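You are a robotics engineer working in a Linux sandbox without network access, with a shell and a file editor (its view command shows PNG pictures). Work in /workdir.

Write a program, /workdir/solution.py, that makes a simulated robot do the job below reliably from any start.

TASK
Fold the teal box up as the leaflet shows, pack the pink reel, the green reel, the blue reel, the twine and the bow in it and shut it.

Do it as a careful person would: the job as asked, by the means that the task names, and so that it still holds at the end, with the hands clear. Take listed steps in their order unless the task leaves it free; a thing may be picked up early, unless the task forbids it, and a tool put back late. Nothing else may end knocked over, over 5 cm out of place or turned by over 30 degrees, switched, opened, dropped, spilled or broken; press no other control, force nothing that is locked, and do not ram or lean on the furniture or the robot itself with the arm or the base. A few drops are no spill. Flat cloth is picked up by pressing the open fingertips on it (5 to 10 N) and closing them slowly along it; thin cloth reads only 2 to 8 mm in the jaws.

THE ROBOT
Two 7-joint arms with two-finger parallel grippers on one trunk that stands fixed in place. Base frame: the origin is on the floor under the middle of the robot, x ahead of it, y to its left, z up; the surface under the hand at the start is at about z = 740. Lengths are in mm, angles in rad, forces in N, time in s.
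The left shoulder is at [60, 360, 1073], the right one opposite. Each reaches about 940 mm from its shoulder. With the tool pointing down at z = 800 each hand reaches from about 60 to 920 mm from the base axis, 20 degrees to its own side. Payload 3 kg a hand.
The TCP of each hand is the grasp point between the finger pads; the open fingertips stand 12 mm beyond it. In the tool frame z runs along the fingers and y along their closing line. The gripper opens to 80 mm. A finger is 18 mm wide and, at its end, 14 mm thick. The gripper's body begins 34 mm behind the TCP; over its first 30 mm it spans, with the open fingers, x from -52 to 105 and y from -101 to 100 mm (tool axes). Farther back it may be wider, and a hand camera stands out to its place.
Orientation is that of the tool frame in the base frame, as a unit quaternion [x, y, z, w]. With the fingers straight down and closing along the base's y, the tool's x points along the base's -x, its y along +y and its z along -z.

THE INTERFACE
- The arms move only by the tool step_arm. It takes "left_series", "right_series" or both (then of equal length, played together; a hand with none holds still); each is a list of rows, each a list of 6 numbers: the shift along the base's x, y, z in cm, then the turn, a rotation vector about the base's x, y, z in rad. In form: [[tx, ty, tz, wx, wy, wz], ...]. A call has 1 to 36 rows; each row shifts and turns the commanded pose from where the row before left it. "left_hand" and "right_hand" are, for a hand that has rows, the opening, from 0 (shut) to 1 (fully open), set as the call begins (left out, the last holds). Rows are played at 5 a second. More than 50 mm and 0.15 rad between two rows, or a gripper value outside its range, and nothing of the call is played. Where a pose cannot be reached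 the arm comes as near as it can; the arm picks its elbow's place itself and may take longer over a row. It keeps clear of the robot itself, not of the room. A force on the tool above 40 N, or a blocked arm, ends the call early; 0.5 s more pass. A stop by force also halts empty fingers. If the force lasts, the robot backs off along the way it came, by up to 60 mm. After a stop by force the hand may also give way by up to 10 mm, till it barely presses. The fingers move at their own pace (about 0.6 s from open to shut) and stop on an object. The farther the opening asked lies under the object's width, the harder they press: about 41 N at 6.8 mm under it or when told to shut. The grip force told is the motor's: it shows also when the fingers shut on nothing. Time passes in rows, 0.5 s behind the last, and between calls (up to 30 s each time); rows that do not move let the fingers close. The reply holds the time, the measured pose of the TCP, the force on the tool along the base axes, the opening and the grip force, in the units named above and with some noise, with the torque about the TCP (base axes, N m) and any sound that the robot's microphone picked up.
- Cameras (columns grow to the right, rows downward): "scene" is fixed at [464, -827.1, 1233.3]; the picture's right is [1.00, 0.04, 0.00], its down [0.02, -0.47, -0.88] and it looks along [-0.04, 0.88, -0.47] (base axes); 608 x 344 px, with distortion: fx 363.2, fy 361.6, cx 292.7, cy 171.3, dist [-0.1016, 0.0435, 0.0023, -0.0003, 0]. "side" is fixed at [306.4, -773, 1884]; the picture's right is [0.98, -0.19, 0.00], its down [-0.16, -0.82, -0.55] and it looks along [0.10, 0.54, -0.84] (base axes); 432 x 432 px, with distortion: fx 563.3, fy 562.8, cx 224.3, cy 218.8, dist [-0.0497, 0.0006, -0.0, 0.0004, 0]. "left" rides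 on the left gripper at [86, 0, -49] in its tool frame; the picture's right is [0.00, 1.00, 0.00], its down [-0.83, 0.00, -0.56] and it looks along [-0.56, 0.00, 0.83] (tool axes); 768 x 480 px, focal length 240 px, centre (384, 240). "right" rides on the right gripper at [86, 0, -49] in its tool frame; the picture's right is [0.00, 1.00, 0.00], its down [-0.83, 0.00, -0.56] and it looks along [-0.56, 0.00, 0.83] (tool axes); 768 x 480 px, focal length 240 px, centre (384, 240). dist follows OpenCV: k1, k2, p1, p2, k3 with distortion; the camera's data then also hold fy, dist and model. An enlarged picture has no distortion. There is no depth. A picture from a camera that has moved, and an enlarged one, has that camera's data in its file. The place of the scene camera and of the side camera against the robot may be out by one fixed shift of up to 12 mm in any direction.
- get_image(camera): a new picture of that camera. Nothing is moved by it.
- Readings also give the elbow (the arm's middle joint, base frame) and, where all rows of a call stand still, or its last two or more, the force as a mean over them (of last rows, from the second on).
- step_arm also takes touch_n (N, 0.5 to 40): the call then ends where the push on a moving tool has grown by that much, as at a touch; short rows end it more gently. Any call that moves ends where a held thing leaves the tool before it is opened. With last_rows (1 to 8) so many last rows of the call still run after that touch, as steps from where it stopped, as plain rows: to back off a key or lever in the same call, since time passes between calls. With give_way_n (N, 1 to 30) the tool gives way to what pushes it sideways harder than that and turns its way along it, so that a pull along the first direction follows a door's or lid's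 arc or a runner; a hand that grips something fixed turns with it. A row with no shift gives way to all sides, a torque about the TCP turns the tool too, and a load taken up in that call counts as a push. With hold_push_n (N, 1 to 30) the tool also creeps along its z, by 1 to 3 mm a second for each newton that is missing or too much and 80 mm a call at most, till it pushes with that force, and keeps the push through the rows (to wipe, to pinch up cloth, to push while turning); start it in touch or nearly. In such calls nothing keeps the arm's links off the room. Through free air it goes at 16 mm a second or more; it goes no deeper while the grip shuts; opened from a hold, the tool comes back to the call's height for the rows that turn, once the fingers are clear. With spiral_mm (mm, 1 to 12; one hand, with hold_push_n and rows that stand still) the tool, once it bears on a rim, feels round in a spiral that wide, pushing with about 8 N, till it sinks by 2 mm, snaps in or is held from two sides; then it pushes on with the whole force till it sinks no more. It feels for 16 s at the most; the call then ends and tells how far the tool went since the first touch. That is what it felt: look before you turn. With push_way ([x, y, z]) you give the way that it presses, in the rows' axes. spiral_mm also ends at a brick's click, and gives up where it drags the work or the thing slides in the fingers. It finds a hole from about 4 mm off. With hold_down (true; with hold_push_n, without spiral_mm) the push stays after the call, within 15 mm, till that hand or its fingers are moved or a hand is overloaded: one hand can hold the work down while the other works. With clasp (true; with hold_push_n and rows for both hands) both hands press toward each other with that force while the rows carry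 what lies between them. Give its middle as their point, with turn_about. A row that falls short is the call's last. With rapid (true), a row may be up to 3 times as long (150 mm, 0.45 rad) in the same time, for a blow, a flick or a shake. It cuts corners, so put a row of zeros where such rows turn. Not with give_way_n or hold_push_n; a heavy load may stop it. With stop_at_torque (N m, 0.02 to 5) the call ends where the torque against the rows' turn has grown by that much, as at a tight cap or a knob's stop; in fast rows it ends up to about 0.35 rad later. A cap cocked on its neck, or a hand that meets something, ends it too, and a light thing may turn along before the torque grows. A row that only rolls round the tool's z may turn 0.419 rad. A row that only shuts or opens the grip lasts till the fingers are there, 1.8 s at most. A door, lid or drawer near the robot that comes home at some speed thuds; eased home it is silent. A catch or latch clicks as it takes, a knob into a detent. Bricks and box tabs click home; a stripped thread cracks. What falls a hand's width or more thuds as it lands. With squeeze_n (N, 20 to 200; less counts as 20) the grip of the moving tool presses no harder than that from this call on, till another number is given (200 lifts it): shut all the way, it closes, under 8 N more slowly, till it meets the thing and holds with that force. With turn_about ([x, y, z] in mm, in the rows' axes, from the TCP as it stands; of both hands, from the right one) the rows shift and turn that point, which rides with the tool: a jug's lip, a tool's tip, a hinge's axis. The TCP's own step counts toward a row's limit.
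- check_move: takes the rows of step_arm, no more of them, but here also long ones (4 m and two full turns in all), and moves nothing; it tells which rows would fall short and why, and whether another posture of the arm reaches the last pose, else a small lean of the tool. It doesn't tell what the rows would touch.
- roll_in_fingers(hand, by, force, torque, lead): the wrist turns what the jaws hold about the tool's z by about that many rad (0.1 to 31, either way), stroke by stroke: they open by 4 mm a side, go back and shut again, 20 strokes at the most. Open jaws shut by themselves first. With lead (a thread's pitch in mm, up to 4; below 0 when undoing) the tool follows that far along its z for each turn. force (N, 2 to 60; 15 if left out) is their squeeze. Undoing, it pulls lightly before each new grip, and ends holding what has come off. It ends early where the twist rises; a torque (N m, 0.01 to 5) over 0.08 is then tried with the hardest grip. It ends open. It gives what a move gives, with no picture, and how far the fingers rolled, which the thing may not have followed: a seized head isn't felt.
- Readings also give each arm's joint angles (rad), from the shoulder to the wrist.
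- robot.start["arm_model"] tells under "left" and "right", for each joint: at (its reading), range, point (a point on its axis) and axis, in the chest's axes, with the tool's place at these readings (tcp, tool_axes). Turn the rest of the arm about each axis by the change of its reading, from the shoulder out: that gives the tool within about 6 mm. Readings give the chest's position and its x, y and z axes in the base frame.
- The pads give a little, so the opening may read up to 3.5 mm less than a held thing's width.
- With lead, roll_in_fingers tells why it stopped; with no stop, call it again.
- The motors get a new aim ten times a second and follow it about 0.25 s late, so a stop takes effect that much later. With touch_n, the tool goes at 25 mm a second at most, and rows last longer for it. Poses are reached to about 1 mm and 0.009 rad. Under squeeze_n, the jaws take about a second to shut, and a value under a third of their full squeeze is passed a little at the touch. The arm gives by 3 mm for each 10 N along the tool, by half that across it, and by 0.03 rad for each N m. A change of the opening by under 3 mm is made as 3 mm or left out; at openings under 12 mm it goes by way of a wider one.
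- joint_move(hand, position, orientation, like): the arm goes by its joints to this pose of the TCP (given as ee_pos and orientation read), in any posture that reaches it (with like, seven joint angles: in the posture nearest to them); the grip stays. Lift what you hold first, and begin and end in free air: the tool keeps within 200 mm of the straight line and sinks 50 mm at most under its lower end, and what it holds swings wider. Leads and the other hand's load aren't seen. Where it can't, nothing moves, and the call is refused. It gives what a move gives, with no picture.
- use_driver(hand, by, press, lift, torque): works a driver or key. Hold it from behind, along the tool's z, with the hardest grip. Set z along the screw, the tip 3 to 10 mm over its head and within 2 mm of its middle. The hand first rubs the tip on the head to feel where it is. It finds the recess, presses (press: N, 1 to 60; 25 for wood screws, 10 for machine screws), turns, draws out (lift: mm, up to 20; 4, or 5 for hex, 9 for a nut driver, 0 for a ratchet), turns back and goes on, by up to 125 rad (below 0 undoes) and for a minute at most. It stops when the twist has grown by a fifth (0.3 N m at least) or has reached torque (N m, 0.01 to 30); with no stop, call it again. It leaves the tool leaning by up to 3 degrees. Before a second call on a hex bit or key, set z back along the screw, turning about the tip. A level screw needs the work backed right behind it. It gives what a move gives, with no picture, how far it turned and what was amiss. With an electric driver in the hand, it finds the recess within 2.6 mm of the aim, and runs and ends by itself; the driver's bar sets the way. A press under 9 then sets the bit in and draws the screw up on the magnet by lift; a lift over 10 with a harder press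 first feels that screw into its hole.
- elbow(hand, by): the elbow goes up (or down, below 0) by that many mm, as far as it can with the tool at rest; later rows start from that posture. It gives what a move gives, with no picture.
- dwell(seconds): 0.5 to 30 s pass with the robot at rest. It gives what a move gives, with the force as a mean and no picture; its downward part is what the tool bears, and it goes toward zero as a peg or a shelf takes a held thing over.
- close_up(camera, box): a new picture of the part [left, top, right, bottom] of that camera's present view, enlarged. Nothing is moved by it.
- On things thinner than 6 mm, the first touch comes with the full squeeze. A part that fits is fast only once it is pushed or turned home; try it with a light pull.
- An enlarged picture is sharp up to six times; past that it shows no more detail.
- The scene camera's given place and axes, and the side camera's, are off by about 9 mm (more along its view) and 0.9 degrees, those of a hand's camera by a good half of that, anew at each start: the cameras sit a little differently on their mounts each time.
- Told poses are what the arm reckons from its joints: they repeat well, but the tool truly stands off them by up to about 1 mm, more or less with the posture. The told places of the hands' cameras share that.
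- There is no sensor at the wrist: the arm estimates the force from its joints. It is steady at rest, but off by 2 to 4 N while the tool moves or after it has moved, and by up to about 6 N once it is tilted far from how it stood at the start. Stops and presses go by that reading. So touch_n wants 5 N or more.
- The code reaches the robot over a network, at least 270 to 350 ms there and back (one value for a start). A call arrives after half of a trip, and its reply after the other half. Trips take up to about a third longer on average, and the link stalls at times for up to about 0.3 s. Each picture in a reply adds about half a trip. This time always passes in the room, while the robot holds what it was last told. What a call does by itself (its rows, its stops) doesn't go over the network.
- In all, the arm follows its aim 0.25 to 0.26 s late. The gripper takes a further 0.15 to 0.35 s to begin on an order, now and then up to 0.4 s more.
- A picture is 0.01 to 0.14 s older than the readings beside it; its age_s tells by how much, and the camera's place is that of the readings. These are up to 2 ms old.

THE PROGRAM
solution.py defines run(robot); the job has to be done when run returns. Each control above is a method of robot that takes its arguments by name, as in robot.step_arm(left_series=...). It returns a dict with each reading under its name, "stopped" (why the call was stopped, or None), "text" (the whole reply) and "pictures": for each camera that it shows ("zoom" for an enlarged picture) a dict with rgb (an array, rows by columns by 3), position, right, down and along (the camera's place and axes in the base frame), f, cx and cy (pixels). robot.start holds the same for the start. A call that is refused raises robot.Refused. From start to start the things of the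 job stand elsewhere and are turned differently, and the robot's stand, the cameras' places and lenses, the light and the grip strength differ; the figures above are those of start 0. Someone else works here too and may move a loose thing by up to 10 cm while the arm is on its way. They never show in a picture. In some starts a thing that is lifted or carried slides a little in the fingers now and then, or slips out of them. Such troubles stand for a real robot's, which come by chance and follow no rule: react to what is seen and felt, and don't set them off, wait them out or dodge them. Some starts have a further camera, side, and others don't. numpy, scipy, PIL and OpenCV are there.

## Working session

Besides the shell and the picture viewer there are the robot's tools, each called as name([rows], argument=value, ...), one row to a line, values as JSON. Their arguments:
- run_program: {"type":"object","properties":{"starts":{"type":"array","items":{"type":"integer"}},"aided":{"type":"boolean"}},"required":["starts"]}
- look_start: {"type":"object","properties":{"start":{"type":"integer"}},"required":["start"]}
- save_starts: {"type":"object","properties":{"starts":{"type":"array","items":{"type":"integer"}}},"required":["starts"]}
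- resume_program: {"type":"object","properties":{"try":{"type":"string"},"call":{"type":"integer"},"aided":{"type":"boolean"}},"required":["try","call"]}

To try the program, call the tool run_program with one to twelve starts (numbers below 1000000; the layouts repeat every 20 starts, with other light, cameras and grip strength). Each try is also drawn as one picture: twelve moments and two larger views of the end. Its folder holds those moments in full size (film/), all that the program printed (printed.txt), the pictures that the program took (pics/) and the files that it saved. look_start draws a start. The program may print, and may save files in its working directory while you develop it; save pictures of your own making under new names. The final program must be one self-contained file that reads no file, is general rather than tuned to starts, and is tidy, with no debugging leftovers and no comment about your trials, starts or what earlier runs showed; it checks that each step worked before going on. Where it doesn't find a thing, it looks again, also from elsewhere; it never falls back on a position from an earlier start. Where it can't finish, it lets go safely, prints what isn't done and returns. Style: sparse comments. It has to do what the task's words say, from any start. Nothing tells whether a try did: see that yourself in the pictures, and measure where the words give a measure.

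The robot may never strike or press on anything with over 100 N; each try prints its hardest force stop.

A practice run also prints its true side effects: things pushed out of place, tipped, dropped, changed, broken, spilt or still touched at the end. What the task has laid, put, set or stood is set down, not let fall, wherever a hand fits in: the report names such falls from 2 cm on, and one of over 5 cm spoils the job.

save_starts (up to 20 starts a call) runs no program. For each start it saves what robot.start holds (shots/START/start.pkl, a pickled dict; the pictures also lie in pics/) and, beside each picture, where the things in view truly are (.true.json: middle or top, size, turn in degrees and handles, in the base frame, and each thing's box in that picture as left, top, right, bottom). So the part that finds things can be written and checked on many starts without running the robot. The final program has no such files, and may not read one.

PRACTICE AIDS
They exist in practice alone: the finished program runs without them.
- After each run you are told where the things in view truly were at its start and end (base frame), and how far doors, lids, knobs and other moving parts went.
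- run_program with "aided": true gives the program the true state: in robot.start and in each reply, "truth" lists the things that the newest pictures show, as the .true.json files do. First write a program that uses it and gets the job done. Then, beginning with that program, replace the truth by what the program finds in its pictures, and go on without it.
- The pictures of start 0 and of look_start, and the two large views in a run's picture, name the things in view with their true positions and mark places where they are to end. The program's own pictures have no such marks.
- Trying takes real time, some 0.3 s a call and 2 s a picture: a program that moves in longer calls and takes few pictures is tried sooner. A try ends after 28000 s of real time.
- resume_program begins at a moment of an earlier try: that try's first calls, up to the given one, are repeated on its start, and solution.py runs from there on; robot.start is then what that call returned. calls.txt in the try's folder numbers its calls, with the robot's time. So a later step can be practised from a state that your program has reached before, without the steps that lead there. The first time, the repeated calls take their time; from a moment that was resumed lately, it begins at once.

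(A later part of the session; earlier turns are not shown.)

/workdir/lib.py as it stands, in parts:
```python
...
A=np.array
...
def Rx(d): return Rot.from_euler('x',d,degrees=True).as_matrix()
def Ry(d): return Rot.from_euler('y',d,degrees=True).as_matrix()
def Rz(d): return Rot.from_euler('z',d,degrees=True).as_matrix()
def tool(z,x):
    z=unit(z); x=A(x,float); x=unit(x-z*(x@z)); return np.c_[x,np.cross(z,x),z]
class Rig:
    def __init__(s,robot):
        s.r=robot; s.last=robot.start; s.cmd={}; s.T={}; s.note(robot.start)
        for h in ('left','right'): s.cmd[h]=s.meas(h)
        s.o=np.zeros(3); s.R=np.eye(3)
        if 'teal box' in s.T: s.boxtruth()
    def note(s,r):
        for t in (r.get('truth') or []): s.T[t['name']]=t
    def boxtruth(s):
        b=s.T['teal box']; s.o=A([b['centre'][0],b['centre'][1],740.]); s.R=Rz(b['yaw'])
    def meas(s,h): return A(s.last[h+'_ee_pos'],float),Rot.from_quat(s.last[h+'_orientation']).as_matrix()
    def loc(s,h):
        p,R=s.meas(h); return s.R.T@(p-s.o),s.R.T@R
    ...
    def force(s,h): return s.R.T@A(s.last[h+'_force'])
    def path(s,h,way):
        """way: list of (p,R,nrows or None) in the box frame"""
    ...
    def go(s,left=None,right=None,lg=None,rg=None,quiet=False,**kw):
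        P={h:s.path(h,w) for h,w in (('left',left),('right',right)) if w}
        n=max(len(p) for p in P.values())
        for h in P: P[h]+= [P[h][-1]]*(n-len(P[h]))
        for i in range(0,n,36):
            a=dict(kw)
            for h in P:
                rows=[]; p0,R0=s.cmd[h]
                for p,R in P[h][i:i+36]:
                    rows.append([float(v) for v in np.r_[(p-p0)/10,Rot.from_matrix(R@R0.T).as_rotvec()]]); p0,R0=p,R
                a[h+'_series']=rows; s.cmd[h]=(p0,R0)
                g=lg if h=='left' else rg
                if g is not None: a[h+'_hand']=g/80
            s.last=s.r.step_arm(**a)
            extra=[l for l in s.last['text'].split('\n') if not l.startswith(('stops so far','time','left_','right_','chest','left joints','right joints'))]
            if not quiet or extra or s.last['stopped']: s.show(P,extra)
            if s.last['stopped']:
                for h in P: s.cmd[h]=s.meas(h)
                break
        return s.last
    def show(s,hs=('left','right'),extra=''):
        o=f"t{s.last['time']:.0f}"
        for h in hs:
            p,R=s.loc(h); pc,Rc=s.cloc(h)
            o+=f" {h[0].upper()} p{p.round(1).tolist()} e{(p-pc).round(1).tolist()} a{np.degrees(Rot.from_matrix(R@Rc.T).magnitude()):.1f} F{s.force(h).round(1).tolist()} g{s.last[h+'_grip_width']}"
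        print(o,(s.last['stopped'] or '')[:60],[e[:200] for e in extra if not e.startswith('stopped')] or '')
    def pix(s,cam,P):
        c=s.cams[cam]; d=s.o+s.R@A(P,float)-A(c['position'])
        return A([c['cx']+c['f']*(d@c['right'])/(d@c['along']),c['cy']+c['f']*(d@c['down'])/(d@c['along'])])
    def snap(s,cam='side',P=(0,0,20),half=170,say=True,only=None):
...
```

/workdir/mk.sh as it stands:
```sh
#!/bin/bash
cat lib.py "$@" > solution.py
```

run_program(starts=[0], aided=true)

```text
start 0: the program ran to its end; ended at 98 s after 36 calls; force stops 0; side effects: rb box is still touched; rb box inner is still touched; picture: runs/010_start0/film.png
truly, at the start (base frame, mm): teal box middle [425.0, -58.0, 741.0], turned -162.0 degrees; pink reel middle [356.0, 350.0, 757.0], turned -168.0 degrees; teal box inside top [425.0, -59.0, 743.0], turned -162.0 degrees; green reel middle [443.0, 326.0, 757.0], turned -168.0 degrees; blue reel middle [373.0, 268.0, 757.0], turned -168.0 degrees; twine middle [460.0, 243.0, 757.0], turned -168.0 degrees; bow middle [391.0, 186.0, 757.0], turned -168.0 degrees; teal box left side middle [529.0, -23.0, 741.0], turned to 0.0 degrees (shut 90.0, open 0.0); box leaflet middle [735.0, 32.0, 873.0], turned -72.0 degrees; teal box left front ear middle [495.0, 79.0, 741.0], turned to -0.0 degrees (shut 90.0, open 0.0); teal box left back ear middle [562.0, -123.0, 741.0], turned to 0.0 degrees (shut 90.0, open 0.0); teal box front wall middle [392.0, 42.0, 741.0], turned to -0.0 degrees (shut 90.0, open 0.0); teal box wall top middle [383.0, 68.0, 741.0], turned to -0.0 degrees (shut 90.0, open 0.0); teal box back wall middle [458.0, -158.0, 741.0], turned to -0.0 degrees (shut 90.0, open 0.0);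 teal box inner wall middle [375.0, 93.0, 741.0], turned to 0.0 degrees (shut 90.0, open 0.0); gift wrap work board middle [412.0, 276.0, 744.0], turned -168.0 degrees
truly, at the end (base frame, mm): teal box middle [428.0, -56.0, 741.0], turned -161.0 degrees; pink reel middle [356.0, 350.0, 757.0], turned -168.0 degrees; teal box inside top [429.0, -58.0, 743.0], turned -161.0 degrees; green reel middle [443.0, 326.0, 757.0], turned -168.0 degrees; blue reel middle [373.0, 268.0, 757.0], turned -168.0 degrees; twine middle [460.0, 243.0, 757.0], turned -168.0 degrees; bow middle [391.0, 186.0, 757.0], turned -168.0 degrees; teal box front wall middle [393.0, 43.0, 742.0], turned to 0.0 degrees (shut 90.0, open 0.0); teal box right side middle [324.0, -93.0, 741.0], turned to 0.0 degrees (shut 90.0, open 0.0); teal box wall top middle [384.0, 68.0, 742.0], turned to -0.1 degrees (shut 90.0, open 0.0); teal box right back ear middle [360.0, -192.0, 742.0], turned to 0.0 degrees (shut 90.0, open 0.0); teal box back wall middle [463.0, -155.0, 741.0], turned to 0.0 degrees (shut 90.0, open 0.0); teal box inner wall middle [375.0, 93.0, 741.0], turned to 0.0 degrees (shut 90.0, open 0.0); teal box left side middle [532.0, -19.0, 742.0], turned to 0.0 degrees (shut 90.0, open 0.0); teal box right front ear middle [289.0, 8.0, 742.0], turned to 0.0 degrees (shut 90.0, open 0.0); teal box left front ear middle [496.0, 82.0, 742.0], turned to 0.0 degrees (shut 90.0, open 0.0)
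truly, parts that move: teal box left side turns from 90 (shut) to 0 (open) degrees: 0 at the start, 0 to 0 on the way, 0 at the end; teal box left front ear turns from 90 (shut) to 0 (open) degrees: -0 at the start, -0 to -0 on the way, 0 at the end; teal box left back ear turns from 90 (shut) to 0 (open) degrees: 0 at the start, 0 to 0 on the way, 0 at the end; teal box front wall turns from 90 (shut) to 0 (open) degrees: -0 at the start, -0 to -0 on the way, 0 at the end; teal box wall top turns from 90 (shut) to 0 (open) degrees: -0 at the start, -0.1 to -0 on the way, -0.1 at the end; teal box back wall turns from 90 (shut) to 0 (open) degrees: -0 at the start, -0 to -0 on the way, 0 at the end; teal box inner wall turns from 90 (shut) to 0 (open) degrees: 0 at the start, 0 to 0.1 on the way, 0 at the end; teal box right side turns from 90 (shut) to 0 (open) degrees: 0 at the start, 0 to 0 on the way, 0 at the end
t6 L p[0.2, -44.8, 18.5] e[0.2, 0.2, 10.5] a0.3 F[0.8, -1.3, -0.3] g0.0 stopped in row 5 (left hand): the force on the tool changed  
t11 R p[101.8, 41.2, 15.2] e[1.1, 1.2, 5.1] a0.2 F[-0.6, 0.1, -1.0] g80.0 stopped in row 8 (right hand): the force on the tool changed 
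[141.11835353  41.15626082   1.13738284]
t14 R p[92.2, 40.8, 14.7] e[-5.6, -0.4, -0.5] a0.7 F[7.4, -0.1, 0.6] g80.0  
t17 R p[67.3, 40.5, 35.4] e[-20.9, -0.3, 0.7] a0.7 F[-0.1, -0.2, -1.3] g80.0  
   side BOX[-5.0, -2.0, 1.0],-160.0,0
t19 R p[97.1, 39.4, 15.4] e[-0.0, -0.6, 0.1] a0.3 F[-1.2, 1.0, 1.6] g80.0  
   side BOX[-4.0, -1.0, 1.0],-160.0,0
t22 R p[81.4, 39.4, 38.8] e[0.1, -0.6, 0.3] a0.3 F[0.4, 1.8, -1.3] g80.0  
   side BOX[-4.0, -1.0, 1.0],-160.0,0
   side BOX[-4.0, -1.0, 1.0],-160.0,0
t29 R p[64.5, 39.3, 49.8] e[0.0, -0.7, 0.4] a0.3 F[-0.4, 1.1, -0.1] g80.0  
   side BOX[-4.0, -1.0, 1.0],-160.0,0
   side BOX[-4.0, -1.0, 1.0],-160.0,0
t38 R p[48.8, 39.6, 52.8] e[0.3, -0.4, 0.5] a0.3 F[2.6, 0.4, -0.2] g80.0  
   side BOX[-4.0, -1.0, 1.0],-160.0,0
   side BOX[-4.0, -1.0, 1.0],-160.0,0
t46 R p[38.6, 39.3, 52.8] e[-0.2, -0.7, 0.2] a0.3 F[2.2, -0.2, 0.6] g80.0  
   side BOX[-4.0, -1.0, 1.0],-160.0,0
   side BOX[-4.0, -1.0, 1.0],-160.0,0
t54 R p[29.7, 39.4, 50.1] e[-0.1, -0.6, 0.8] a0.3 F[2.8, 0.6, 0.6] g80.0  
   side BOX[-4.0, -1.0, 1.0],-160.0,0
   side BOX[-3.0, -1.0, 1.0],-160.0,0
t63 R p[21.7, 40.2, 44.2] e[-0.3, 0.2, 0.6] a0.3 F[2.5, 0.3, -0.2] g80.0  
   side BOX[-3.0, -1.0, 1.0],-160.0,0
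   side BOX[-3.0, -1.0, 1.0],-160.0,0
   side BOX[-3.0, -1.0, 1.0],-161.0,0
```

```bash
cd /workdir
python3 - <<'E'
s=open('lib.py').read()
s=s.replace("""    def pix(s""","""    def ang(s,name):
        s.snap(say=False,P=s.T['teal box '+name]['centre']@np.eye(3)*0+s.R.T@(A(s.T['teal box '+name]['centre'])-s.o),half=60) if 'teal box '+name in s.T else s.snap(say=False)
        return s.T['teal box '+name]['now']
    def pix(s""")
s=s.replace("if not quiet or extra or s.last['stopped']: s.show(P,extra)","if not quiet or (s.last['stopped'] and 'as much as was asked' not in s.last['stopped']) or [e for e in extra if not e.startswith('stopped')]: s.show(P,extra)")
open('lib.py','w').write(s)
E
cat > e2.py <<'E'
def run(robot):
    g=Rig(robot)
    HL=tool([0,np.sin(np.radians(35)),-np.cos(np.radians(35))],[0,-1,0])
    D=tool([0,0,-1],[0,1,0]); DX=tool([0,0,-1],[1,0,0])
    g.go(left=[([-20,-60,150],HL),([0,-45,30],HL)],right=[([160,40,150],D),([160,40,30],D)],lg=0,rg=0,quiet=True)
    g.go(left=[([0,-45,8],HL,6)],touch_n=6,quiet=True)
    g.go(left=[(g.loc('left')[0],HL,6)],hold_push_n=28,hold_down=True,push_way=[0,0,-1],quiet=True)
    g.snap()
    for name,R,off,op,zt in (('back',D,13,0,12),('pad',Ry(2.5)@D,-40,80,14.5),('backlean',Rx(-25)@D,13,0,15),('x',DX,9,0,12)):
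        g.go(right=[([141+off,40,40],R),([141+off,40,zt+5],R,3)],rg=op,quiet=True)
        g.go(right=[([141+off,40,zt-6],R,12)],touch_n=6,quiet=True)
        z0=g.loc('right')[0][2]
        for dz,depth in ((-0.3,0.7),(-0.3,2),(-0.3,3.5),(0.5,2)):
            z=z0+dz
            g.go(right=[([138+off,40,z0+3],R,1),([136+off,40,z0+0.5],R,2)],quiet=True)
            g.go(right=[([122+off,40,z0+0.5],R,20)],touch_n=5,quiet=True)
            x=g.loc('right')[0][0]
            g.go(right=[([x+1,40,z],R,2),([x-depth,40,z],R,2),([x-depth,40,z],R,2)],quiet=True)
            F0=g.force('right'); p0=g.loc('right')[0]
            g.go(right=[([x-depth-0.3,40,z+5],R,3),([x-depth-1.3,40,z+11],R,3),([x-depth-1.3,40,z+11],R,2)],quiet=True)
            F1=g.force('right'); p1=g.loc('right')[0]
            a=g.ang('right side')
            g.go(right=[([x+5,40,z+8],R,2)],quiet=True)
            print(name,f'z0 {z0:.1f} dz {dz} depth {depth} edge {x-off:.1f} p0 {p0[0]-x:.1f},{p0[2]-z0:.1f} F0 {F0[[0,2]].round(1)} p1 {p1[0]-x:.1f},{p1[2]-z0:.1f} F1 {F1[[0,2]].round(1)} ang {a} rest {g.ang("right side")}')
E
./mk.sh e2.py
```

```text
(no output)
```

run_program(starts=[0], aided=true)

```text
start 0: the program ran to its end; ended at 197 s after 124 calls; force stops 0; side effects: rb box is still touched; rb box inner is still touched; picture: runs/011_start0/film.png
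truly, at the start (base frame, mm): teal box middle [425.0, -58.0, 741.0], turned -162.0 degrees; pink reel middle [356.0, 350.0, 757.0], turned -168.0 degrees; teal box inside top [425.0, -59.0, 743.0], turned -162.0 degrees; green reel middle [443.0, 326.0, 757.0], turned -168.0 degrees; blue reel middle [373.0, 268.0, 757.0], turned -168.0 degrees; twine middle [460.0, 243.0, 757.0], turned -168.0 degrees; bow middle [391.0, 186.0, 757.0], turned -168.0 degrees; teal box left side middle [529.0, -23.0, 741.0], turned to 0.0 degrees (shut 90.0, open 0.0); box leaflet middle [735.0, 32.0, 873.0], turned -72.0 degrees; teal box left front ear middle [495.0, 79.0, 741.0], turned to -0.0 degrees (shut 90.0, open 0.0); teal box left back ear middle [562.0, -123.0, 741.0], turned to 0.0 degrees (shut 90.0, open 0.0); teal box front wall middle [392.0, 42.0, 741.0], turned to -0.0 degrees (shut 90.0, open 0.0); teal box wall top middle [383.0, 68.0, 741.0], turned to -0.0 degrees (shut 90.0, open 0.0); teal box back wall middle [458.0, -158.0, 741.0], turned to -0.0 degrees (shut 90.0, open 0.0); teal box inner wall middle [375.0, 93.0, 741.0], turned to 0.0 degrees (shut 90.0, open 0.0); gift wrap work board middle [412.0, 276.0, 744.0], turned -168.0 degrees
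truly, at the end (base frame, mm): teal box middle [427.0, -58.0, 741.0], turned -161.0 degrees; pink reel middle [356.0, 350.0, 757.0], turned -168.0 degrees; teal box inside top [428.0, -60.0, 743.0], turned -161.0 degrees; green reel middle [443.0, 326.0, 757.0], turned -168.0 degrees; blue reel middle [373.0, 268.0, 757.0], turned -168.0 degrees; twine middle [460.0, 243.0, 757.0], turned -168.0 degrees; bow middle [391.0, 186.0, 757.0], turned -168.0 degrees; teal box right side middle [323.0, -94.0, 742.0], turned to 1.3 degrees (shut 90.0, open 0.0); teal box front wall middle [393.0, 41.0, 741.0], turned to 0.0 degrees (shut 90.0, open 0.0); teal box right back ear middle [358.0, -193.0, 742.0], turned to 0.0 degrees (shut 90.0, open 0.0); teal box wall top middle [384.0, 67.0, 741.0], turned to -0.0 degrees (shut 90.0, open 0.0); teal box inner wall middle [375.0, 92.0, 741.0], turned to 0.0 degrees (shut 90.0, open 0.0); teal box left side middle [531.0, -22.0, 742.0], turned to 0.0 degrees (shut 90.0, open 0.0); teal box left front ear middle [496.0, 79.0, 742.0], turned to 0.0 degrees (shut 90.0, open 0.0); teal box right front ear middle [288.0, 7.0, 742.0], turned to 0.0 degrees (shut 90.0, open 0.0); teal box back wall middle [462.0, -158.0, 741.0], turned to 0.0 degrees (shut 90.0, open 0.0)
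truly, parts that move: teal box left side turns from 90 (shut) to 0 (open) degrees: 0 at the start, 0 to 0 on the way, 0 at the end; teal box left front ear turns from 90 (shut) to 0 (open) degrees: -0 at the start, -0 to -0 on the way, 0 at the end; teal box left back ear turns from 90 (shut) to 0 (open) degrees: 0 at the start, 0 to 0 on the way, 0 at the end; teal box front wall turns from 90 (shut) to 0 (open) degrees: -0 at the start, -0 to -0 on the way, 0 at the end; teal box wall top turns from 90 (shut) to 0 (open) degrees: -0 at the start, -0 to -0 on the way, -0 at the end; teal box back wall turns from 90 (shut) to 0 (open) degrees: -0 at the start, -0 to -0 on the way, 0 at the end; teal box inner wall turns from 90 (shut) to 0 (open) degrees: 0 at the start, 0 to 0 on the way, 0 at the end; teal box right side turns from 90 (shut) to 0 (open) degrees: 0 at the start, 0 to 12.1 on the way, 1.3 at the end
   side BOX[0.0, 0.0, 1.0],-162.0,0
back z0 12.6 dz -0.3 depth 0.7 edge 133.1 p0 0.1,0.1 F0 [-0.2  2. ] p1 -1.2,9.4 F1 [ 1.7 -4.7] ang 8.9 rest -0.0
back z0 12.6 dz -0.3 depth 2 edge 133.2 p0 -0.3,0.0 F0 [ 2.9 -1. ] p1 -1.4,8.9 F1 [ 4.4 -5.8] ang 11.1 rest -0.0
back z0 12.6 dz -0.3 depth 3.5 edge 132.9 p0 -0.7,0.0 F0 [8.8 3.1] p1 -1.8,8.2 F1 [ 5.  -5.4] ang 10.3 rest -0.0
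back z0 12.6 dz 0.5 depth 2 edge 132.3 p0 -0.3,0.0 F0 [ 4.3 -0.8] p1 -1.3,10.3 F1 [ 3.4 -4.9] ang 11.9 rest -0.0
pad z0 14.7 dz -0.3 depth 0.7 edge 132.4 p0 -0.2,0.3 F0 [ 3.9 -0.7] p1 -2.4,10.4 F1 [ 0.7 -1.9] ang 0.8 rest 0.8
pad z0 14.7 dz -0.3 depth 2 edge 132.4 p0 -0.2,0.0 F0 [6.3 4.3] p1 -1.2,9.0 F1 [ 8.1 -3.3] ang 10.9 rest -0.0
pad z0 14.7 dz -0.3 depth 3.5 edge 132.4 p0 -0.6,-0.3 F0 [6.4 2. ] p1 -4.4,10.8 F1 [ 1.5 -1.7] ang -0.0 rest -0.0
pad z0 14.7 dz 0.5 depth 2 edge 132.3 p0 -0.5,0.6 F0 [4.3 1. ] p1 -4.0,11.4 F1 [ 0.8 -2. ] ang 0.3 rest 0.3
backlean z0 15.1 dz -0.3 depth 0.7 edge 131.7 p0 0.5,-0.1 F0 [3.1 4.5] p1 -1.0,9.5 F1 [ 1.8 -3.6] ang 9.6 rest -0.0
backlean z0 15.1 dz -0.3 depth 2 edge 131.7 p0 -0.2,-0.4 F0 [5.3 4.4] p1 -1.4,8.9 F1 [ 5.2 -4.7] ang 11.2 rest 0.0
backlean z0 15.1 dz -0.3 depth 3.5 edge 131.7 p0 -0.8,0.2 F0 [7.2 1.8] p1 -2.2,9.8 F1 [ 5.9 -3.4] ang 12.1 rest 0.0
backlean z0 15.1 dz 0.5 depth 2 edge 131.4 p0 -0.4,0.6 F0 [4.2 0.5] p1 -1.6,11.2 F1 [ 3.4 -3.9] ang 11.9 rest 0.0
x z0 12.6 dz -0.3 depth 0.7 edge 131.2 p0 -0.2,0.1 F0 [ 3.9 -1.2] p1 -1.7,10.7 F1 [ 0.8 -1.6] ang 1.4 rest 1.4
x z0 12.6 dz -0.3 depth 2 edge 131.2 p0 -0.2,0.0 F0 [7.3 2.2] p1 -3.3,10.4 F1 [ 2.1 -0.9] ang 1.3 rest 1.3
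x z0 12.6 dz -0.3 depth 3.5 edge 131.0 p0 -0.3,-0.1 F0 [12.3  6.8] p1 -4.6,10.5 F1 [ 2.  -1.8] ang 1.2 rest 1.2
x z0 12.6 dz 0.5 depth 2 edge 130.7 p0 -0.3,0.9 F0 [5.1 0.3] p1 -3.4,11.6 F1 [ 0.4 -1.8] ang 1.3 rest 1.3
```

```bash
cd /workdir
cat > e2.py <<'E'
def run(robot):
    g=Rig(robot)
    HL=tool([0,np.sin(np.radians(35)),-np.cos(np.radians(35))],[0,-1,0])
    R=Rx(-25)@tool([0,0,-1],[0,1,0]); off=13; zt=15
    g.go(left=[([-20,-60,150],HL),([0,-45,30],HL)],right=[([160,40,150],R),([154,40,20],R)],lg=0,rg=0,quiet=True)
    g.go(left=[([0,-45,8],HL,6)],touch_n=6,quiet=True)
    g.go(left=[(g.loc('left')[0],HL,6)],hold_push_n=28,hold_down=True,push_way=[0,0,-1],quiet=True)
    g.go(right=[([141+off,40,zt-6],R,12)],touch_n=6,quiet=True)
    z0=g.loc('right')[0][2]
    g.go(right=[([136+off,40,z0+0.5],R,2),([122+off,40,z0+0.5],R,20)],touch_n=5,quiet=True)
    x=g.loc('right')[0][0]; print('edge',x-off,z0)
    def arc(a,dep,d):
        t=np.radians(a); return [x-47*(1-np.cos(t))-dep,40,z0-0.3+47*np.sin(t)-d]
    g.go(right=[(arc(0,-1,0),R,2),(arc(0,2,0),R,2),(arc(0,2,0),R,2)]+[(arc(a,2+a/20,0),R,2) for a in range(5,36,5)])
    print(g.ang('right side'))
    def at(a,back=0,d=10):
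        t=np.radians(a)
        if a<=90: x=86.5+47*np.cos(t)+1.3*np.sin(t); z=max(47*np.sin(t)-d,0)
        else: x=86.5+37*np.cos(t)+1.3*np.sin(t); z=37*np.sin(t)+1.3-1.3*np.cos(t)
        return [x+off+back,40,z+z0+0.5]
    g.go(right=[(at(30,4,5),R,2),(at(0,4,0),R,2)])
    print(g.ang('right side'))
    last=15
    for top in (45,70,90,105,120,135,150):
        g.go(right=[(at(a),R,1) for a in range(last,top+1,5)]+[(at(top),R,2)])
        a1=g.ang('right side')
        last=max(top-60,10)
        g.go(right=[(at(a),R,1) for a in range(top,last-1,-5)],quiet=True)
        print(top,a1,g.ang('right side'))
    robot.dwell(seconds=30); print(g.ang('right side'))
E
./mk.sh e2.py
```

```text
(no output)
```

run_program(starts=[0], aided=true)

```text
start 0: the program ran to its end; ended at 109 s after 39 calls; force stops 1, the hardest at 40 N; side effects: rb box is still touched; picture: runs/012_start0/film.png
truly, at the start (base frame, mm): teal box middle [425.0, -58.0, 741.0], turned -162.0 degrees; pink reel middle [356.0, 350.0, 757.0], turned -168.0 degrees; teal box inside top [425.0, -59.0, 743.0], turned -162.0 degrees; green reel middle [443.0, 326.0, 757.0], turned -168.0 degrees; blue reel middle [373.0, 268.0, 757.0], turned -168.0 degrees; twine middle [460.0, 243.0, 757.0], turned -168.0 degrees; bow middle [391.0, 186.0, 757.0], turned -168.0 degrees; teal box left side middle [529.0, -23.0, 741.0], turned to 0.0 degrees (shut 90.0, open 0.0); box leaflet middle [735.0, 32.0, 873.0], turned -72.0 degrees; teal box left front ear middle [495.0, 79.0, 741.0], turned to -0.0 degrees (shut 90.0, open 0.0); teal box left back ear middle [562.0, -123.0, 741.0], turned to 0.0 degrees (shut 90.0, open 0.0); teal box front wall middle [392.0,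 42.0, 741.0], turned to -0.0 degrees (shut 90.0, open 0.0); teal box wall top middle [383.0, 68.0, 741.0], turned to -0.0 degrees (shut 90.0, open 0.0); teal box back wall middle [458.0, -158.0, 741.0], turned to -0.0 degrees (shut 90.0, open 0.0); teal box inner wall middle [375.0, 93.0, 741.0], turned to 0.0 degrees (shut 90.0, open 0.0); gift wrap work board middle [412.0, 276.0, 744.0], turned -168.0 degrees
truly, at the end (base frame, mm): teal box middle [444.0, -48.0, 741.0], turned -157.0 degrees; pink reel middle [356.0, 350.0, 757.0], turned -168.0 degrees; teal box inside top [445.0, -49.0, 743.0], turned -157.0 degrees; green reel middle [443.0, 326.0, 757.0], turned -168.0 degrees; blue reel middle [373.0, 268.0, 757.0], turned -168.0 degrees; twine middle [460.0, 243.0, 757.0], turned -168.0 degrees; bow middle [391.0, 186.0, 757.0], turned -168.0 degrees; teal box right side middle [348.0, -89.0, 757.0], turned to 39.9 degrees (shut 90.0, open 0.0); teal box front wall middle [402.0, 49.0, 742.0], turned to 0.2 degrees (shut 90.0, open 0.0); teal box right back ear middle [390.0, -185.0, 757.0], turned to 0.0 degrees (shut 90.0, open 0.0); teal box wall top middle [392.0, 74.0, 742.0], turned to -0.0 degrees (shut 90.0, open 0.0); teal box right front ear middle [305.0, 9.0, 756.0], turned to -0.8 degrees (shut 90.0, open 0.0); teal box inner wall middle [381.0, 98.0, 742.0], turned to 0.0 degrees (shut 90.0, open 0.0); teal box left side middle [545.0, -4.0, 742.0], turned to 0.6 degrees (shut 90.0, open 0.0); teal box left front ear middle [503.0, 95.0, 742.0], turned to 0.1 degrees (shut 90.0, open 0.0); teal box back wall middle [486.0, -144.0, 741.0], turned to -0.0 degrees (shut 90.0, open 0.0)
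truly, parts that move: teal box left side turns from 90 (shut) to 0 (open) degrees: 0 at the start, 0 to 0.6 on the way, 0.6 at the end; teal box left front ear turns from 90 (shut) to 0 (open) degrees: -0 at the start, -0 to 0.2 on the way, 0.1 at the end; teal box left back ear turns from 90 (shut) to 0 (open) degrees: 0 at the start, 0 to 0 on the way, 0 at the end; teal box front wall turns from 90 (shut) to 0 (open) degrees: -0 at the start, -0 to 0.2 on the way, 0.2 at the end; teal box wall top turns from 90 (shut) to 0 (open) degrees: -0 at the start, -0 to -0 on the way, -0 at the end; teal box back wall turns from 90 (shut) to 0 (open) degrees: -0 at the start, -0 to -0 on the way, -0 at the end; teal box inner wall turns from 90 (shut) to 0 (open) degrees: 0 at the start, 0 to 0 on the way, 0 at the end; teal box right side turns from 90 (shut) to 0 (open) degrees: 0 at the start, 0 to 75.8 on the way, 39.9 at the end
edge 133.93661750687318 15.200000000000045
t18 R p[137.9, 41.0, 39.9] e[3.2, 1.0, -2.0] a0.4 F[6.5, 1.2, -2.1] g0.0  
31.2
t20 R p[150.2, 39.9, 15.2] e[-0.3, -0.1, -0.5] a0.3 F[-2.8, -0.6, 0.6] g0.0  
11.4
t23 R p[135.5, 40.2, 37.7] e[1.8, 0.2, -1.2] a0.5 F[2.9, 0.5, -2.2] g0.0  
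45 38.0 12.3
t30 R p[118.9, 40.4, 51.2] e[2.1, 0.4, 1.3] a0.5 F[7.7, 1.7, 7.2] g0.0  
70 64.3 24.0
t39 R p[104.4, 41.8, 53.4] e[3.6, 1.8, 0.7] a0.6 F[14.6, 4.9, 2.8] g0.0  
90 75.8 39.3
t47 R p[102.8, 40.4, 54.2] e[11.6, 0.4, 1.1] a0.7 F[-0.3, 0.1, 0.4] g0.0 stopped in row 15 (left hand): the force on the tool passed  
105 40.0 40.0
t56 R p[82.3, 40.2, 49.2] e[0.1, 0.2, -0.5] a0.2 F[0.9, 0.2, 1.1] g0.0  
120 40.0 40.0
t65 R p[74.3, 39.8, 43.9] e[0.1, -0.2, -0.2] a0.2 F[0.1, 0.3, 1.1] g0.0  
135 39.9 39.9
t74 R p[68.2, 39.6, 36.9] e[0.1, -0.4, 0.3] a0.2 F[0.8, 1.1, 2.3] g0.0  
150 39.9 39.9
39.9
```

```bash
cd /workdir
cat > e2.py <<'E'
def run(robot):
    g=Rig(robot)
    HL=Rx(20)@tool([0,0,-1],[0,-1,0])
    R=Rx(-20)@tool([0,0,-1],[0,1,0]); off=13; zt=15; Y=35
    g.go(left=[([-20,-60,150],HL),([-25,-45,30],HL)],right=[([160,40,150],R),([154,Y,20],R)],lg=80,rg=0,quiet=True)
    g.go(left=[([-25,-45,8],HL,6)],touch_n=6)
    g.go(left=[(g.loc('left')[0],HL,6)],hold_push_n=22,hold_down=True,push_way=[0,0,-1],quiet=True)
    g.go(right=[([141+off,Y,zt-6],R,12)],touch_n=6,quiet=True)
    z0=g.loc('right')[0][2]
    g.go(right=[([136+off,Y,z0+0.5],R,2),([122+off,Y,z0+0.5],R,20)],touch_n=5,quiet=True)
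    x=g.loc('right')[0][0]; print('edge',x-off,z0)
    def arc(a,dep,d):
        t=np.radians(a); return [x-47*(1-np.cos(t))-dep,Y,z0-0.3+47*np.sin(t)-d]
    g.go(right=[(arc(0,-1,0),R,2),(arc(0,2,0),R,2),(arc(0,2,0),R,2)]+[(arc(a,2+a/20,0),R,2) for a in range(5,36,5)])
    print(g.ang('right side'))
    def at(a,back=0,d=10):
        t=np.radians(a)
        if a<=90: x=86.5+47*np.cos(t)+1.3*np.sin(t); z=max(47*np.sin(t)-d,0)
        else: x=86.5+37*np.cos(t)+1.3*np.sin(t); z=37*np.sin(t)+1.3-1.3*np.cos(t)
        return [x+off+back,Y,z+z0+0.5]
    g.go(right=[(at(25,6,0),R,2),(at(0,8,0),R,2)],quiet=True)
    print(g.ang('right side'))
    last=10
    for top in (45,70,90,105,120,135,150):
        g.go(right=[(at(a),R,1) for a in range(last,top+1,5)]+[(at(top),R,2)])
        a1=g.ang('right side'); g.snap('left')
        last=max(top-80,10)
        g.go(right=[(at(a,(top-a)/3),R,1) for a in range(top,last-1,-5)],quiet=True)
        print(top,a1,g.ang('right side'))
    robot.dwell(seconds=30); print(g.ang('right side'))
E
./mk.sh e2.py
```

```text
(no output)
```

run_program(starts=[0], aided=true)

```text
start 0: the program ran to its end; ended at 127 s after 46 calls; force stops 0; side effects: rb box is still touched; picture: runs/013_start0/film.png
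truly, at the start (base frame, mm): teal box middle [425.0, -58.0, 741.0], turned -162.0 degrees; pink reel middle [356.0, 350.0, 757.0], turned -168.0 degrees; teal box inside top [425.0, -59.0, 743.0], turned -162.0 degrees; green reel middle [443.0, 326.0, 757.0], turned -168.0 degrees; blue reel middle [373.0, 268.0, 757.0], turned -168.0 degrees; twine middle [460.0, 243.0, 757.0], turned -168.0 degrees; bow middle [391.0, 186.0, 757.0], turned -168.0 degrees; teal box left side middle [529.0, -23.0, 741.0], turned to 0.0 degrees (shut 90.0, open 0.0); box leaflet middle [735.0, 32.0, 873.0], turned -72.0 degrees; teal box left front ear middle [495.0, 79.0, 741.0], turned to -0.0 degrees (shut 90.0, open 0.0); teal box left back ear middle [562.0, -123.0, 741.0], turned to 0.0 degrees (shut 90.0, open 0.0); teal box front wall middle [392.0, 42.0, 741.0], turned to -0.0 degrees (shut 90.0, open 0.0); teal box wall top middle [383.0, 68.0, 741.0], turned to -0.0 degrees (shut 90.0, open 0.0); teal box back wall middle [458.0, -158.0, 741.0], turned to -0.0 degrees (shut 90.0, open 0.0); teal box inner wall middle [375.0, 93.0, 741.0], turned to 0.0 degrees (shut 90.0, open 0.0); gift wrap work board middle [412.0, 276.0, 744.0], turned -168.0 degrees
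truly, at the end (base frame, mm): teal box middle [426.0, -58.0, 741.0], turned -162.0 degrees; pink reel middle [356.0, 350.0, 757.0], turned -168.0 degrees; teal box inside top [426.0, -59.0, 743.0], turned -162.0 degrees; green reel middle [443.0, 326.0, 757.0], turned -168.0 degrees; blue reel middle [373.0, 268.0, 757.0], turned -168.0 degrees; twine middle [460.0, 243.0, 757.0], turned -168.0 degrees; bow middle [391.0, 186.0, 757.0], turned -168.0 degrees; teal box front wall middle [393.0, 42.0, 741.0], turned to 0.0 degrees (shut 90.0, open 0.0); teal box wall top middle [385.0, 68.0, 742.0], turned to -0.0 degrees (shut 90.0, open 0.0); teal box left side middle [531.0, -23.0, 741.0], turned to 0.0 degrees (shut 90.0, open 0.0); teal box left front ear middle [497.0, 79.0, 741.0], turned to 0.0 degrees (shut 90.0, open 0.0); teal box inner wall middle [376.0, 93.0, 742.0], turned to -0.0 degrees (shut 90.0, open 0.0); teal box right side middle [321.0, -92.0, 741.0], turned to 0.0 degrees (shut 90.0, open 0.0); teal box right front ear middle [288.0, 10.0, 741.0], turned to 0.0 degrees (shut 90.0, open 0.0); teal box back wall middle [459.0, -158.0, 741.0], turned to 0.0 degrees (shut 90.0, open 0.0); teal box right back ear middle [354.0, -191.0, 741.0], turned to 0.0 degrees (shut 90.0, open 0.0)
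truly, parts that move: teal box left side turns from 90 (shut) to 0 (open) degrees: 0 at the start, 0 to 0 on the way, 0 at the end; teal box left front ear turns from 90 (shut) to 0 (open) degrees: -0 at the start, -0 to -0 on the way, 0 at the end; teal box left back ear turns from 90 (shut) to 0 (open) degrees: 0 at the start, 0 to 0 on the way, 0 at the end; teal box front wall turns from 90 (shut) to 0 (open) degrees: -0 at the start, -0 to -0 on the way, 0 at the end; teal box wall top turns from 90 (shut) to 0 (open) degrees: -0 at the start, -0 to -0 on the way, -0 at the end; teal box back wall turns from 90 (shut) to 0 (open) degrees: -0 at the start, -0 to -0 on the way, 0 at the end; teal box inner wall turns from 90 (shut) to 0 (open) degrees: 0 at the start, 0 to 0 on the way, -0 at the end; teal box right side turns from 90 (shut) to 0 (open) degrees: 0 at the start, 0 to 0 on the way, 0 at the end
t4 L p[-24.3, -45.2, 29.4] e[0.7, -0.2, -0.6] a0.2 F[1.8, -1.0, -1.3] g80.0 R p[156.2, 36.3, 70.2] e[2.2, 1.3, 50.2] a0.2 F[-1.2, 0.8, 1.9] g0.0  ['right hand out of reach, approached as far as the arm can: row 18 (row 18: the arm would meet the other arm; short by 18.0 mm and 0.0 rad)']
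t6 L p[-23.6, -44.5, 18.0] e[1.4, 0.5, 10.0] a0.2 F[0.8, -1.2, 0.8] g80.0 stopped in row 5 (left hand): the force on the tool changed  
edge 124.24814930093169 60.200000000000045
t24 R p[127.0, 37.1, 137.0] e[2.0, 2.1, 50.1] a0.3 F[-1.0, 1.8, 0.0] g0.0  
0.0
0.0
t30 R p[135.5, 37.5, 134.9] e[1.9, 2.5, 51.0] a0.3 F[-1.0, 0.3, -0.8] g0.0  
   left BOX[0.0, 0.0, 1.0],-162.0,0
45 0.0 0.0
t38 R p[118.7, 37.0, 145.5] e[1.9, 2.0, 50.6] a0.3 F[2.0, 0.5, -0.1] g0.0  
   left BOX[0.0, 0.0, 1.0],-162.0,0
70 0.0 0.0
t47 R p[102.5, 37.1, 148.8] e[1.7, 2.1, 51.1] a0.3 F[1.4, 0.5, 0.4] g0.0  
   left BOX[0.0, 0.0, 1.0],-162.0,0
90 0.0 0.0
t58 R p[92.8, 37.5, 149.0] e[1.6, 2.5, 50.9] a0.3 F[1.4, -0.5, 0.3] g0.0  
   left BOX[0.0, 0.0, 1.0],-162.0,0
105 0.0 0.0
t69 R p[83.3, 37.8, 146.0] e[1.1, 2.8, 51.3] a0.3 F[0.0, 1.0, 0.3] g0.0  
   left BOX[0.0, 0.0, 1.0],-162.0,0
120 0.0 0.0
t79 R p[75.7, 37.2, 140.1] e[1.5, 2.2, 51.0] a0.3 F[-1.4, 0.6, 1.0] g0.0  
   left BOX[0.0, 0.0, 1.0],-162.0,0
135 0.0 0.0
t90 R p[69.1, 37.5, 132.3] e[1.0, 2.5, 50.7] a0.3 F[0.5, 0.2, 0.8] g0.0  
   left BOX[-1.0, 0.0, 1.0],-162.0,0
150 0.0 0.0
0.0
```

```bash
cd /workdir; python3 - <<'E'
s=open('lib.py').read()
s=s.replace("""            if s.last['stopped']:
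                for h in P: s.cmd[h]=s.meas(h)
                break""","""            if s.last['stopped'] or 'out of reach' in s.last['text']:
                for h in P: s.cmd[h]=s.meas(h)
                if s.strict and 'as much as was asked' not in (s.last['stopped'] or ''): raise Abort()
                break""")
s=s.replace("class Rig:\n","class Abort(Exception): pass\nclass Rig:\n    strict=True\n")
s=s.replace("    def show(","""    def check(s,left=None,right=None):
        P={h:s.path(h,w) for h,w in (('left',left),('right',right)) if w}
        n=max(len(p) for p in P.values()); a={}
        for h in P:
            P[h]+= [P[h][-1]]*(n-len(P[h])); rows=[]; p0,R0=s.cmd[h]
            for p,R in P[h]:
                rows.append([float(v) for v in np.r_[(p-p0)/10,Rot.from_matrix(R@R0.T).as_rotvec()]]); p0,R0=p,R
            a[h+'_series']=rows
        return s.r.check_move(**a)
    def show(""")
s+='''
def run(robot):
    try: main(robot)
    except Abort: print('ABORT')
'''
open('lib.py','w').write(s)
E
cat > e3.py <<'E'
import re
def main(robot):
    g=Rig(robot); g.o=np.zeros(3); g.R=np.eye(3)
    def V(yaw): return Rz(yaw)@tool([0,0,-1],[1,0,0])
    first=True
    def probe(name,RL,RR,d,op=0):
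        nonlocal first
        L=A([480,40,950.]); d=A(d,float)
        g.go(left=[(L+[0,60,0],RL)],right=[(L+[0,-330,0],RR)],lg=op,rg=op,quiet=True)
        g.go(left=[(L,RL)],right=[(L+d+[0,-288,0],RR)],quiet=True)
        r=g.check(right=[(L+d,RR,36)])
        t=r['text']
        if first: print(t[:900],r.keys()); first=False
        m=re.search(r'rows? (\d+)',t)
        print(name,d,'gap',288-8*(int(m.group(1))-1) if m else None,t[:130].replace('\n',' '))
    # blocks facing, cameras outward
    probe('blk-blk',V(90),V(-90),[0,0,0])
    probe('blk-blk',V(90),V(-90),[120,0,0])
    probe('blk-blk',V(90),V(-90),[-180,0,0])
    probe('blk-blk',V(90),V(-90),[-230,0,0])
    probe('blk-blk 20',Rx(-20)@V(90),Rx(20)@V(-90),[0,0,0])
    probe('blk-blk 20',Rx(-20)@V(90),Rx(20)@V(-90),[-180,0,0])
    probe('blk-blk 40',Rx(-40)@V(90),Rx(40)@V(-90),[0,0,0])
    probe('blk-blk 40',Rx(-40)@V(90),Rx(40)@V(-90),[-100,0,0])
    probe('end-end',V(180),V(180),[0,0,0])
    probe('end-end 30',Rx(-30)@V(180),Rx(30)@V(180),[0,0,0])
    probe('end-blk',V(180),V(-90),[0,0,0])
    probe('end-cam',V(180),V(90),[0,0,0])
E
./mk.sh e3.py
```

```text
(no output)
```

run_program(starts=[1])

```text
start 1: the program ran to its end; ended at 19 s after 11 calls; force stops 0; side effects: none; picture: runs/014_start1/film.png
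truly, at the start (base frame, mm): teal box middle [550.0, -258.0, 741.0], turned -174.0 degrees; pink reel middle [739.0, -33.0, 757.0], turned -8.0 degrees; teal box inside top [550.0, -260.0, 743.0], turned -174.0 degrees; green reel middle [666.0, 19.0, 757.0], turned -8.0 degrees; blue reel middle [751.0, 50.0, 757.0], turned -8.0 degrees; twine middle [677.0, 102.0, 757.0], turned -8.0 degrees; bow middle [762.0, 133.0, 757.0], turned -8.0 degrees; teal box left side middle [660.0, -247.0, 741.0], turned to 0.0 degrees (shut 90.0, open 0.0); teal box front wall middle [539.0, -153.0, 741.0], turned to -0.0 degrees (shut 90.0, open 0.0); teal box back wall middle [561.0, -363.0, 741.0], turned to -0.0 degrees (shut 90.0, open 0.0); teal box left front ear middle [648.0, -140.0, 741.0], turned to -0.0 degrees (shut 90.0, open 0.0); teal box left back ear middle [670.0, -351.0, 741.0], turned to 0.0 degrees (shut 90.0, open 0.0); teal box wall top middle [536.0, -127.0, 741.0], turned to -0.0 degrees (shut 90.0, open 0.0); teal box right side middle [440.0, -269.0, 741.0], turned to 0.0 degrees (shut 90.0, open 0.0); teal box inner wall middle [533.0, -100.0, 741.0], turned to 0.0 degrees (shut 90.0, open 0.0); gift wrap work board middle [711.0, 55.0, 744.0], turned -8.0 degrees
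truly, at the end (base frame, mm): teal box middle [550.0, -258.0, 741.0], turned -174.0 degrees; pink reel middle [739.0, -33.0, 757.0], turned -8.0 degrees; teal box inside top [550.0, -260.0, 743.0], turned -174.0 degrees; green reel middle [666.0, 19.0, 757.0], turned -8.0 degrees; blue reel middle [751.0, 50.0, 757.0], turned -8.0 degrees; twine middle [677.0, 102.0, 757.0], turned -8.0 degrees; bow middle [762.0, 133.0, 757.0], turned -8.0 degrees; teal box inner wall middle [533.0, -100.0, 741.0], turned to 0.0 degrees (shut 90.0, open 0.0); teal box right side middle [440.0, -269.0, 741.0], turned to 0.0 degrees (shut 90.0, open 0.0); teal box wall top middle [536.0, -127.0, 741.0], turned to -0.0 degrees (shut 90.0, open 0.0); teal box right front ear middle [429.0, -163.0, 741.0], turned to -0.0 degrees (shut 90.0, open 0.0); teal box front wall middle [539.0, -153.0, 741.0], turned to -0.0 degrees (shut 90.0, open 0.0); teal box right back ear middle [451.0, -374.0, 741.0], turned to 0.0 degrees (shut 90.0, open 0.0); gift wrap work board middle [711.0, 55.0, 744.0], turned -8.0 degrees; teal box left front ear middle [648.0, -140.0, 741.0], turned to -0.0 degrees (shut 90.0, open 0.0); teal box right lid wing middle [472.0, -476.0, 741.0], turned to 0.0 degrees (shut 90.0, open 0.0)
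truly, parts that move: teal box left side turns from 90 (shut) to 0 (open) degrees: 0 at the start, 0 to 0 on the way, 0 at the end; teal box front wall turns from 90 (shut) to 0 (open) degrees: -0 at the start, -0 to -0 on the way, -0 at the end; teal box back wall turns from 90 (shut) to 0 (open) degrees: -0 at the start, -0 to -0 on the way, -0 at the end; teal box left front ear turns from 90 (shut) to 0 (open) degrees: -0 at the start, -0 to -0 on the way, -0 at the end; teal box left back ear turns from 90 (shut) to 0 (open) degrees: 0 at the start, 0 to 0 on the way, 0 at the end; teal box wall top turns from 90 (shut) to 0 (open) degrees: -0 at the start, -0 to -0 on the way, -0 at the end; teal box right side turns from 90 (shut) to 0 (open) degrees: 0 at the start, 0 to 0 on the way, 0 at the end; teal box inner wall turns from 90 (shut) to 0 (open) degrees: 0 at the start, 0 to 0 on the way, 0 at the end
right hand would fall short: row 25, 26, 27, 28, 29, 30, 31, 32, 33, 34, 35, 36 (row 25: the arm would meet the other arm; short by 4.0 mm and 0.0 rad; no clear posture reaches the last pose from here) dict_keys(['stopped', 'text', 'right hand would fall short', 'pictures'])
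blk-blk [0. 0. 0.] gap 96 right hand would fall short: row 25, 26, 27, 28, 29, 30, 31, 32, 33, 34, 35, 36 (row 25: the arm would meet the other arm; short b
blk-blk [120.   0.   0.] gap 48 right hand would fall short: row 31, 32, 33, 34, 35, 36 (row 31: the arm would meet the other arm; short by 8.0 mm and 0.0 rad; no
blk-blk [-180.    0.    0.] gap 80 right hand would fall short: row 27, 28, 29, 30, 31, 32, 33, 34, 35, 36 (row 27: the arm would meet the other arm; short by 8.0 mm
t19 L p[479.4, 40.4, 950.4] e[-0.6, 0.4, 0.4] a0.2 F[1.0, 0.8, 0.4] g0.0 R p[274.8, -252.1, 949.7] e[24.8, -4.1, -0.3] a0.2 F[1.3, 0.5, -0.2] g0.0  ['right hand out of reach, approached as far as the arm can: row 6 (row 6: joint 2, 4 at its end (1 is at the shoulder); short by 25.0 mm and 0.0 rad)']
ABORT
```

```bash
cd /workdir
cat > e2.py <<'E'
def main(robot):
    g=Rig(robot)
    HL=tool([0,0,-1],[-1,0,0])
    R=tool([0,0,-1],[0,1,0]); off=13; zt=12; Y=0
    g.go(left=[([-20,-160,200],tool([0,0,-1],[0,-1,0])),([-60,0,120],HL),([-60,0,22],HL)],right=[([160,40,150],R),([154,Y,18],R)],lg=80,rg=0,quiet=True)
    g.go(left=[([-60,0,8],HL,6)],touch_n=6)
    g.go(left=[(g.loc('left')[0],HL,6)],hold_push_n=25,hold_down=True,push_way=[0,0,-1],quiet=True)
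    g.go(right=[([141+off,Y,zt-6],R,12)],touch_n=6,quiet=True)
    z0=g.loc('right')[0][2]
    g.go(right=[([136+off,Y,z0+0.5],R,2),([122+off,Y,z0+0.5],R,20)],touch_n=5,quiet=True)
    x=g.loc('right')[0][0]; print('edge',x-off,z0)
    def arc(a,dep,d):
        t=np.radians(a); return [x-47*(1-np.cos(t))-dep,Y,z0-0.3+47*np.sin(t)-d]
    g.go(right=[(arc(0,-1,0),R,2),(arc(0,2,0),R,2),(arc(0,2,0),R,2)]+[(arc(a,2+a/20,0),R,2) for a in range(5,46,5)])
    print(g.ang('right side'))
    g.go(right=[(arc(35,-8,0),R,2),(arc(0,-30,0),R,2)],quiet=True)
    print(g.ang('right side'))
    R=Ry(45)@tool([0,0,-1],[-1,0,0]); off=-R@A([9,0,12.])
    g.go(right=[([200,0,120],tool([0,0,-1],[0,1,0])),([200,0,120],tool([0,0,-1],[-1,0,0])),(off+[150,0,40],R),(off+[145,0,14],R)])
    def at(a,back=0,r=36):
        t=np.radians(a); b=1.5+back
        return off+[86.5+r*np.cos(t)+b*np.sin(t),0,max(1.5+r*np.sin(t)-b*np.cos(t),14)]
    last=25
    for top in (60,75,90,105,120,135,150):
        g.go(right=[(at(a),R,1) for a in range(last,top+1,5)]+[(at(top),R,2)])
        a1=g.ang('right side')
        last=max(top-80,25)
        g.go(right=[(at(a,(top-a)/6),R,1) for a in range(top,last-1,-5)],quiet=True)
        print(top,a1,g.ang('right side'))
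    robot.dwell(seconds=30); print(g.ang('right side'))
E
./mk.sh e2.py
```

```text
(no output)
```

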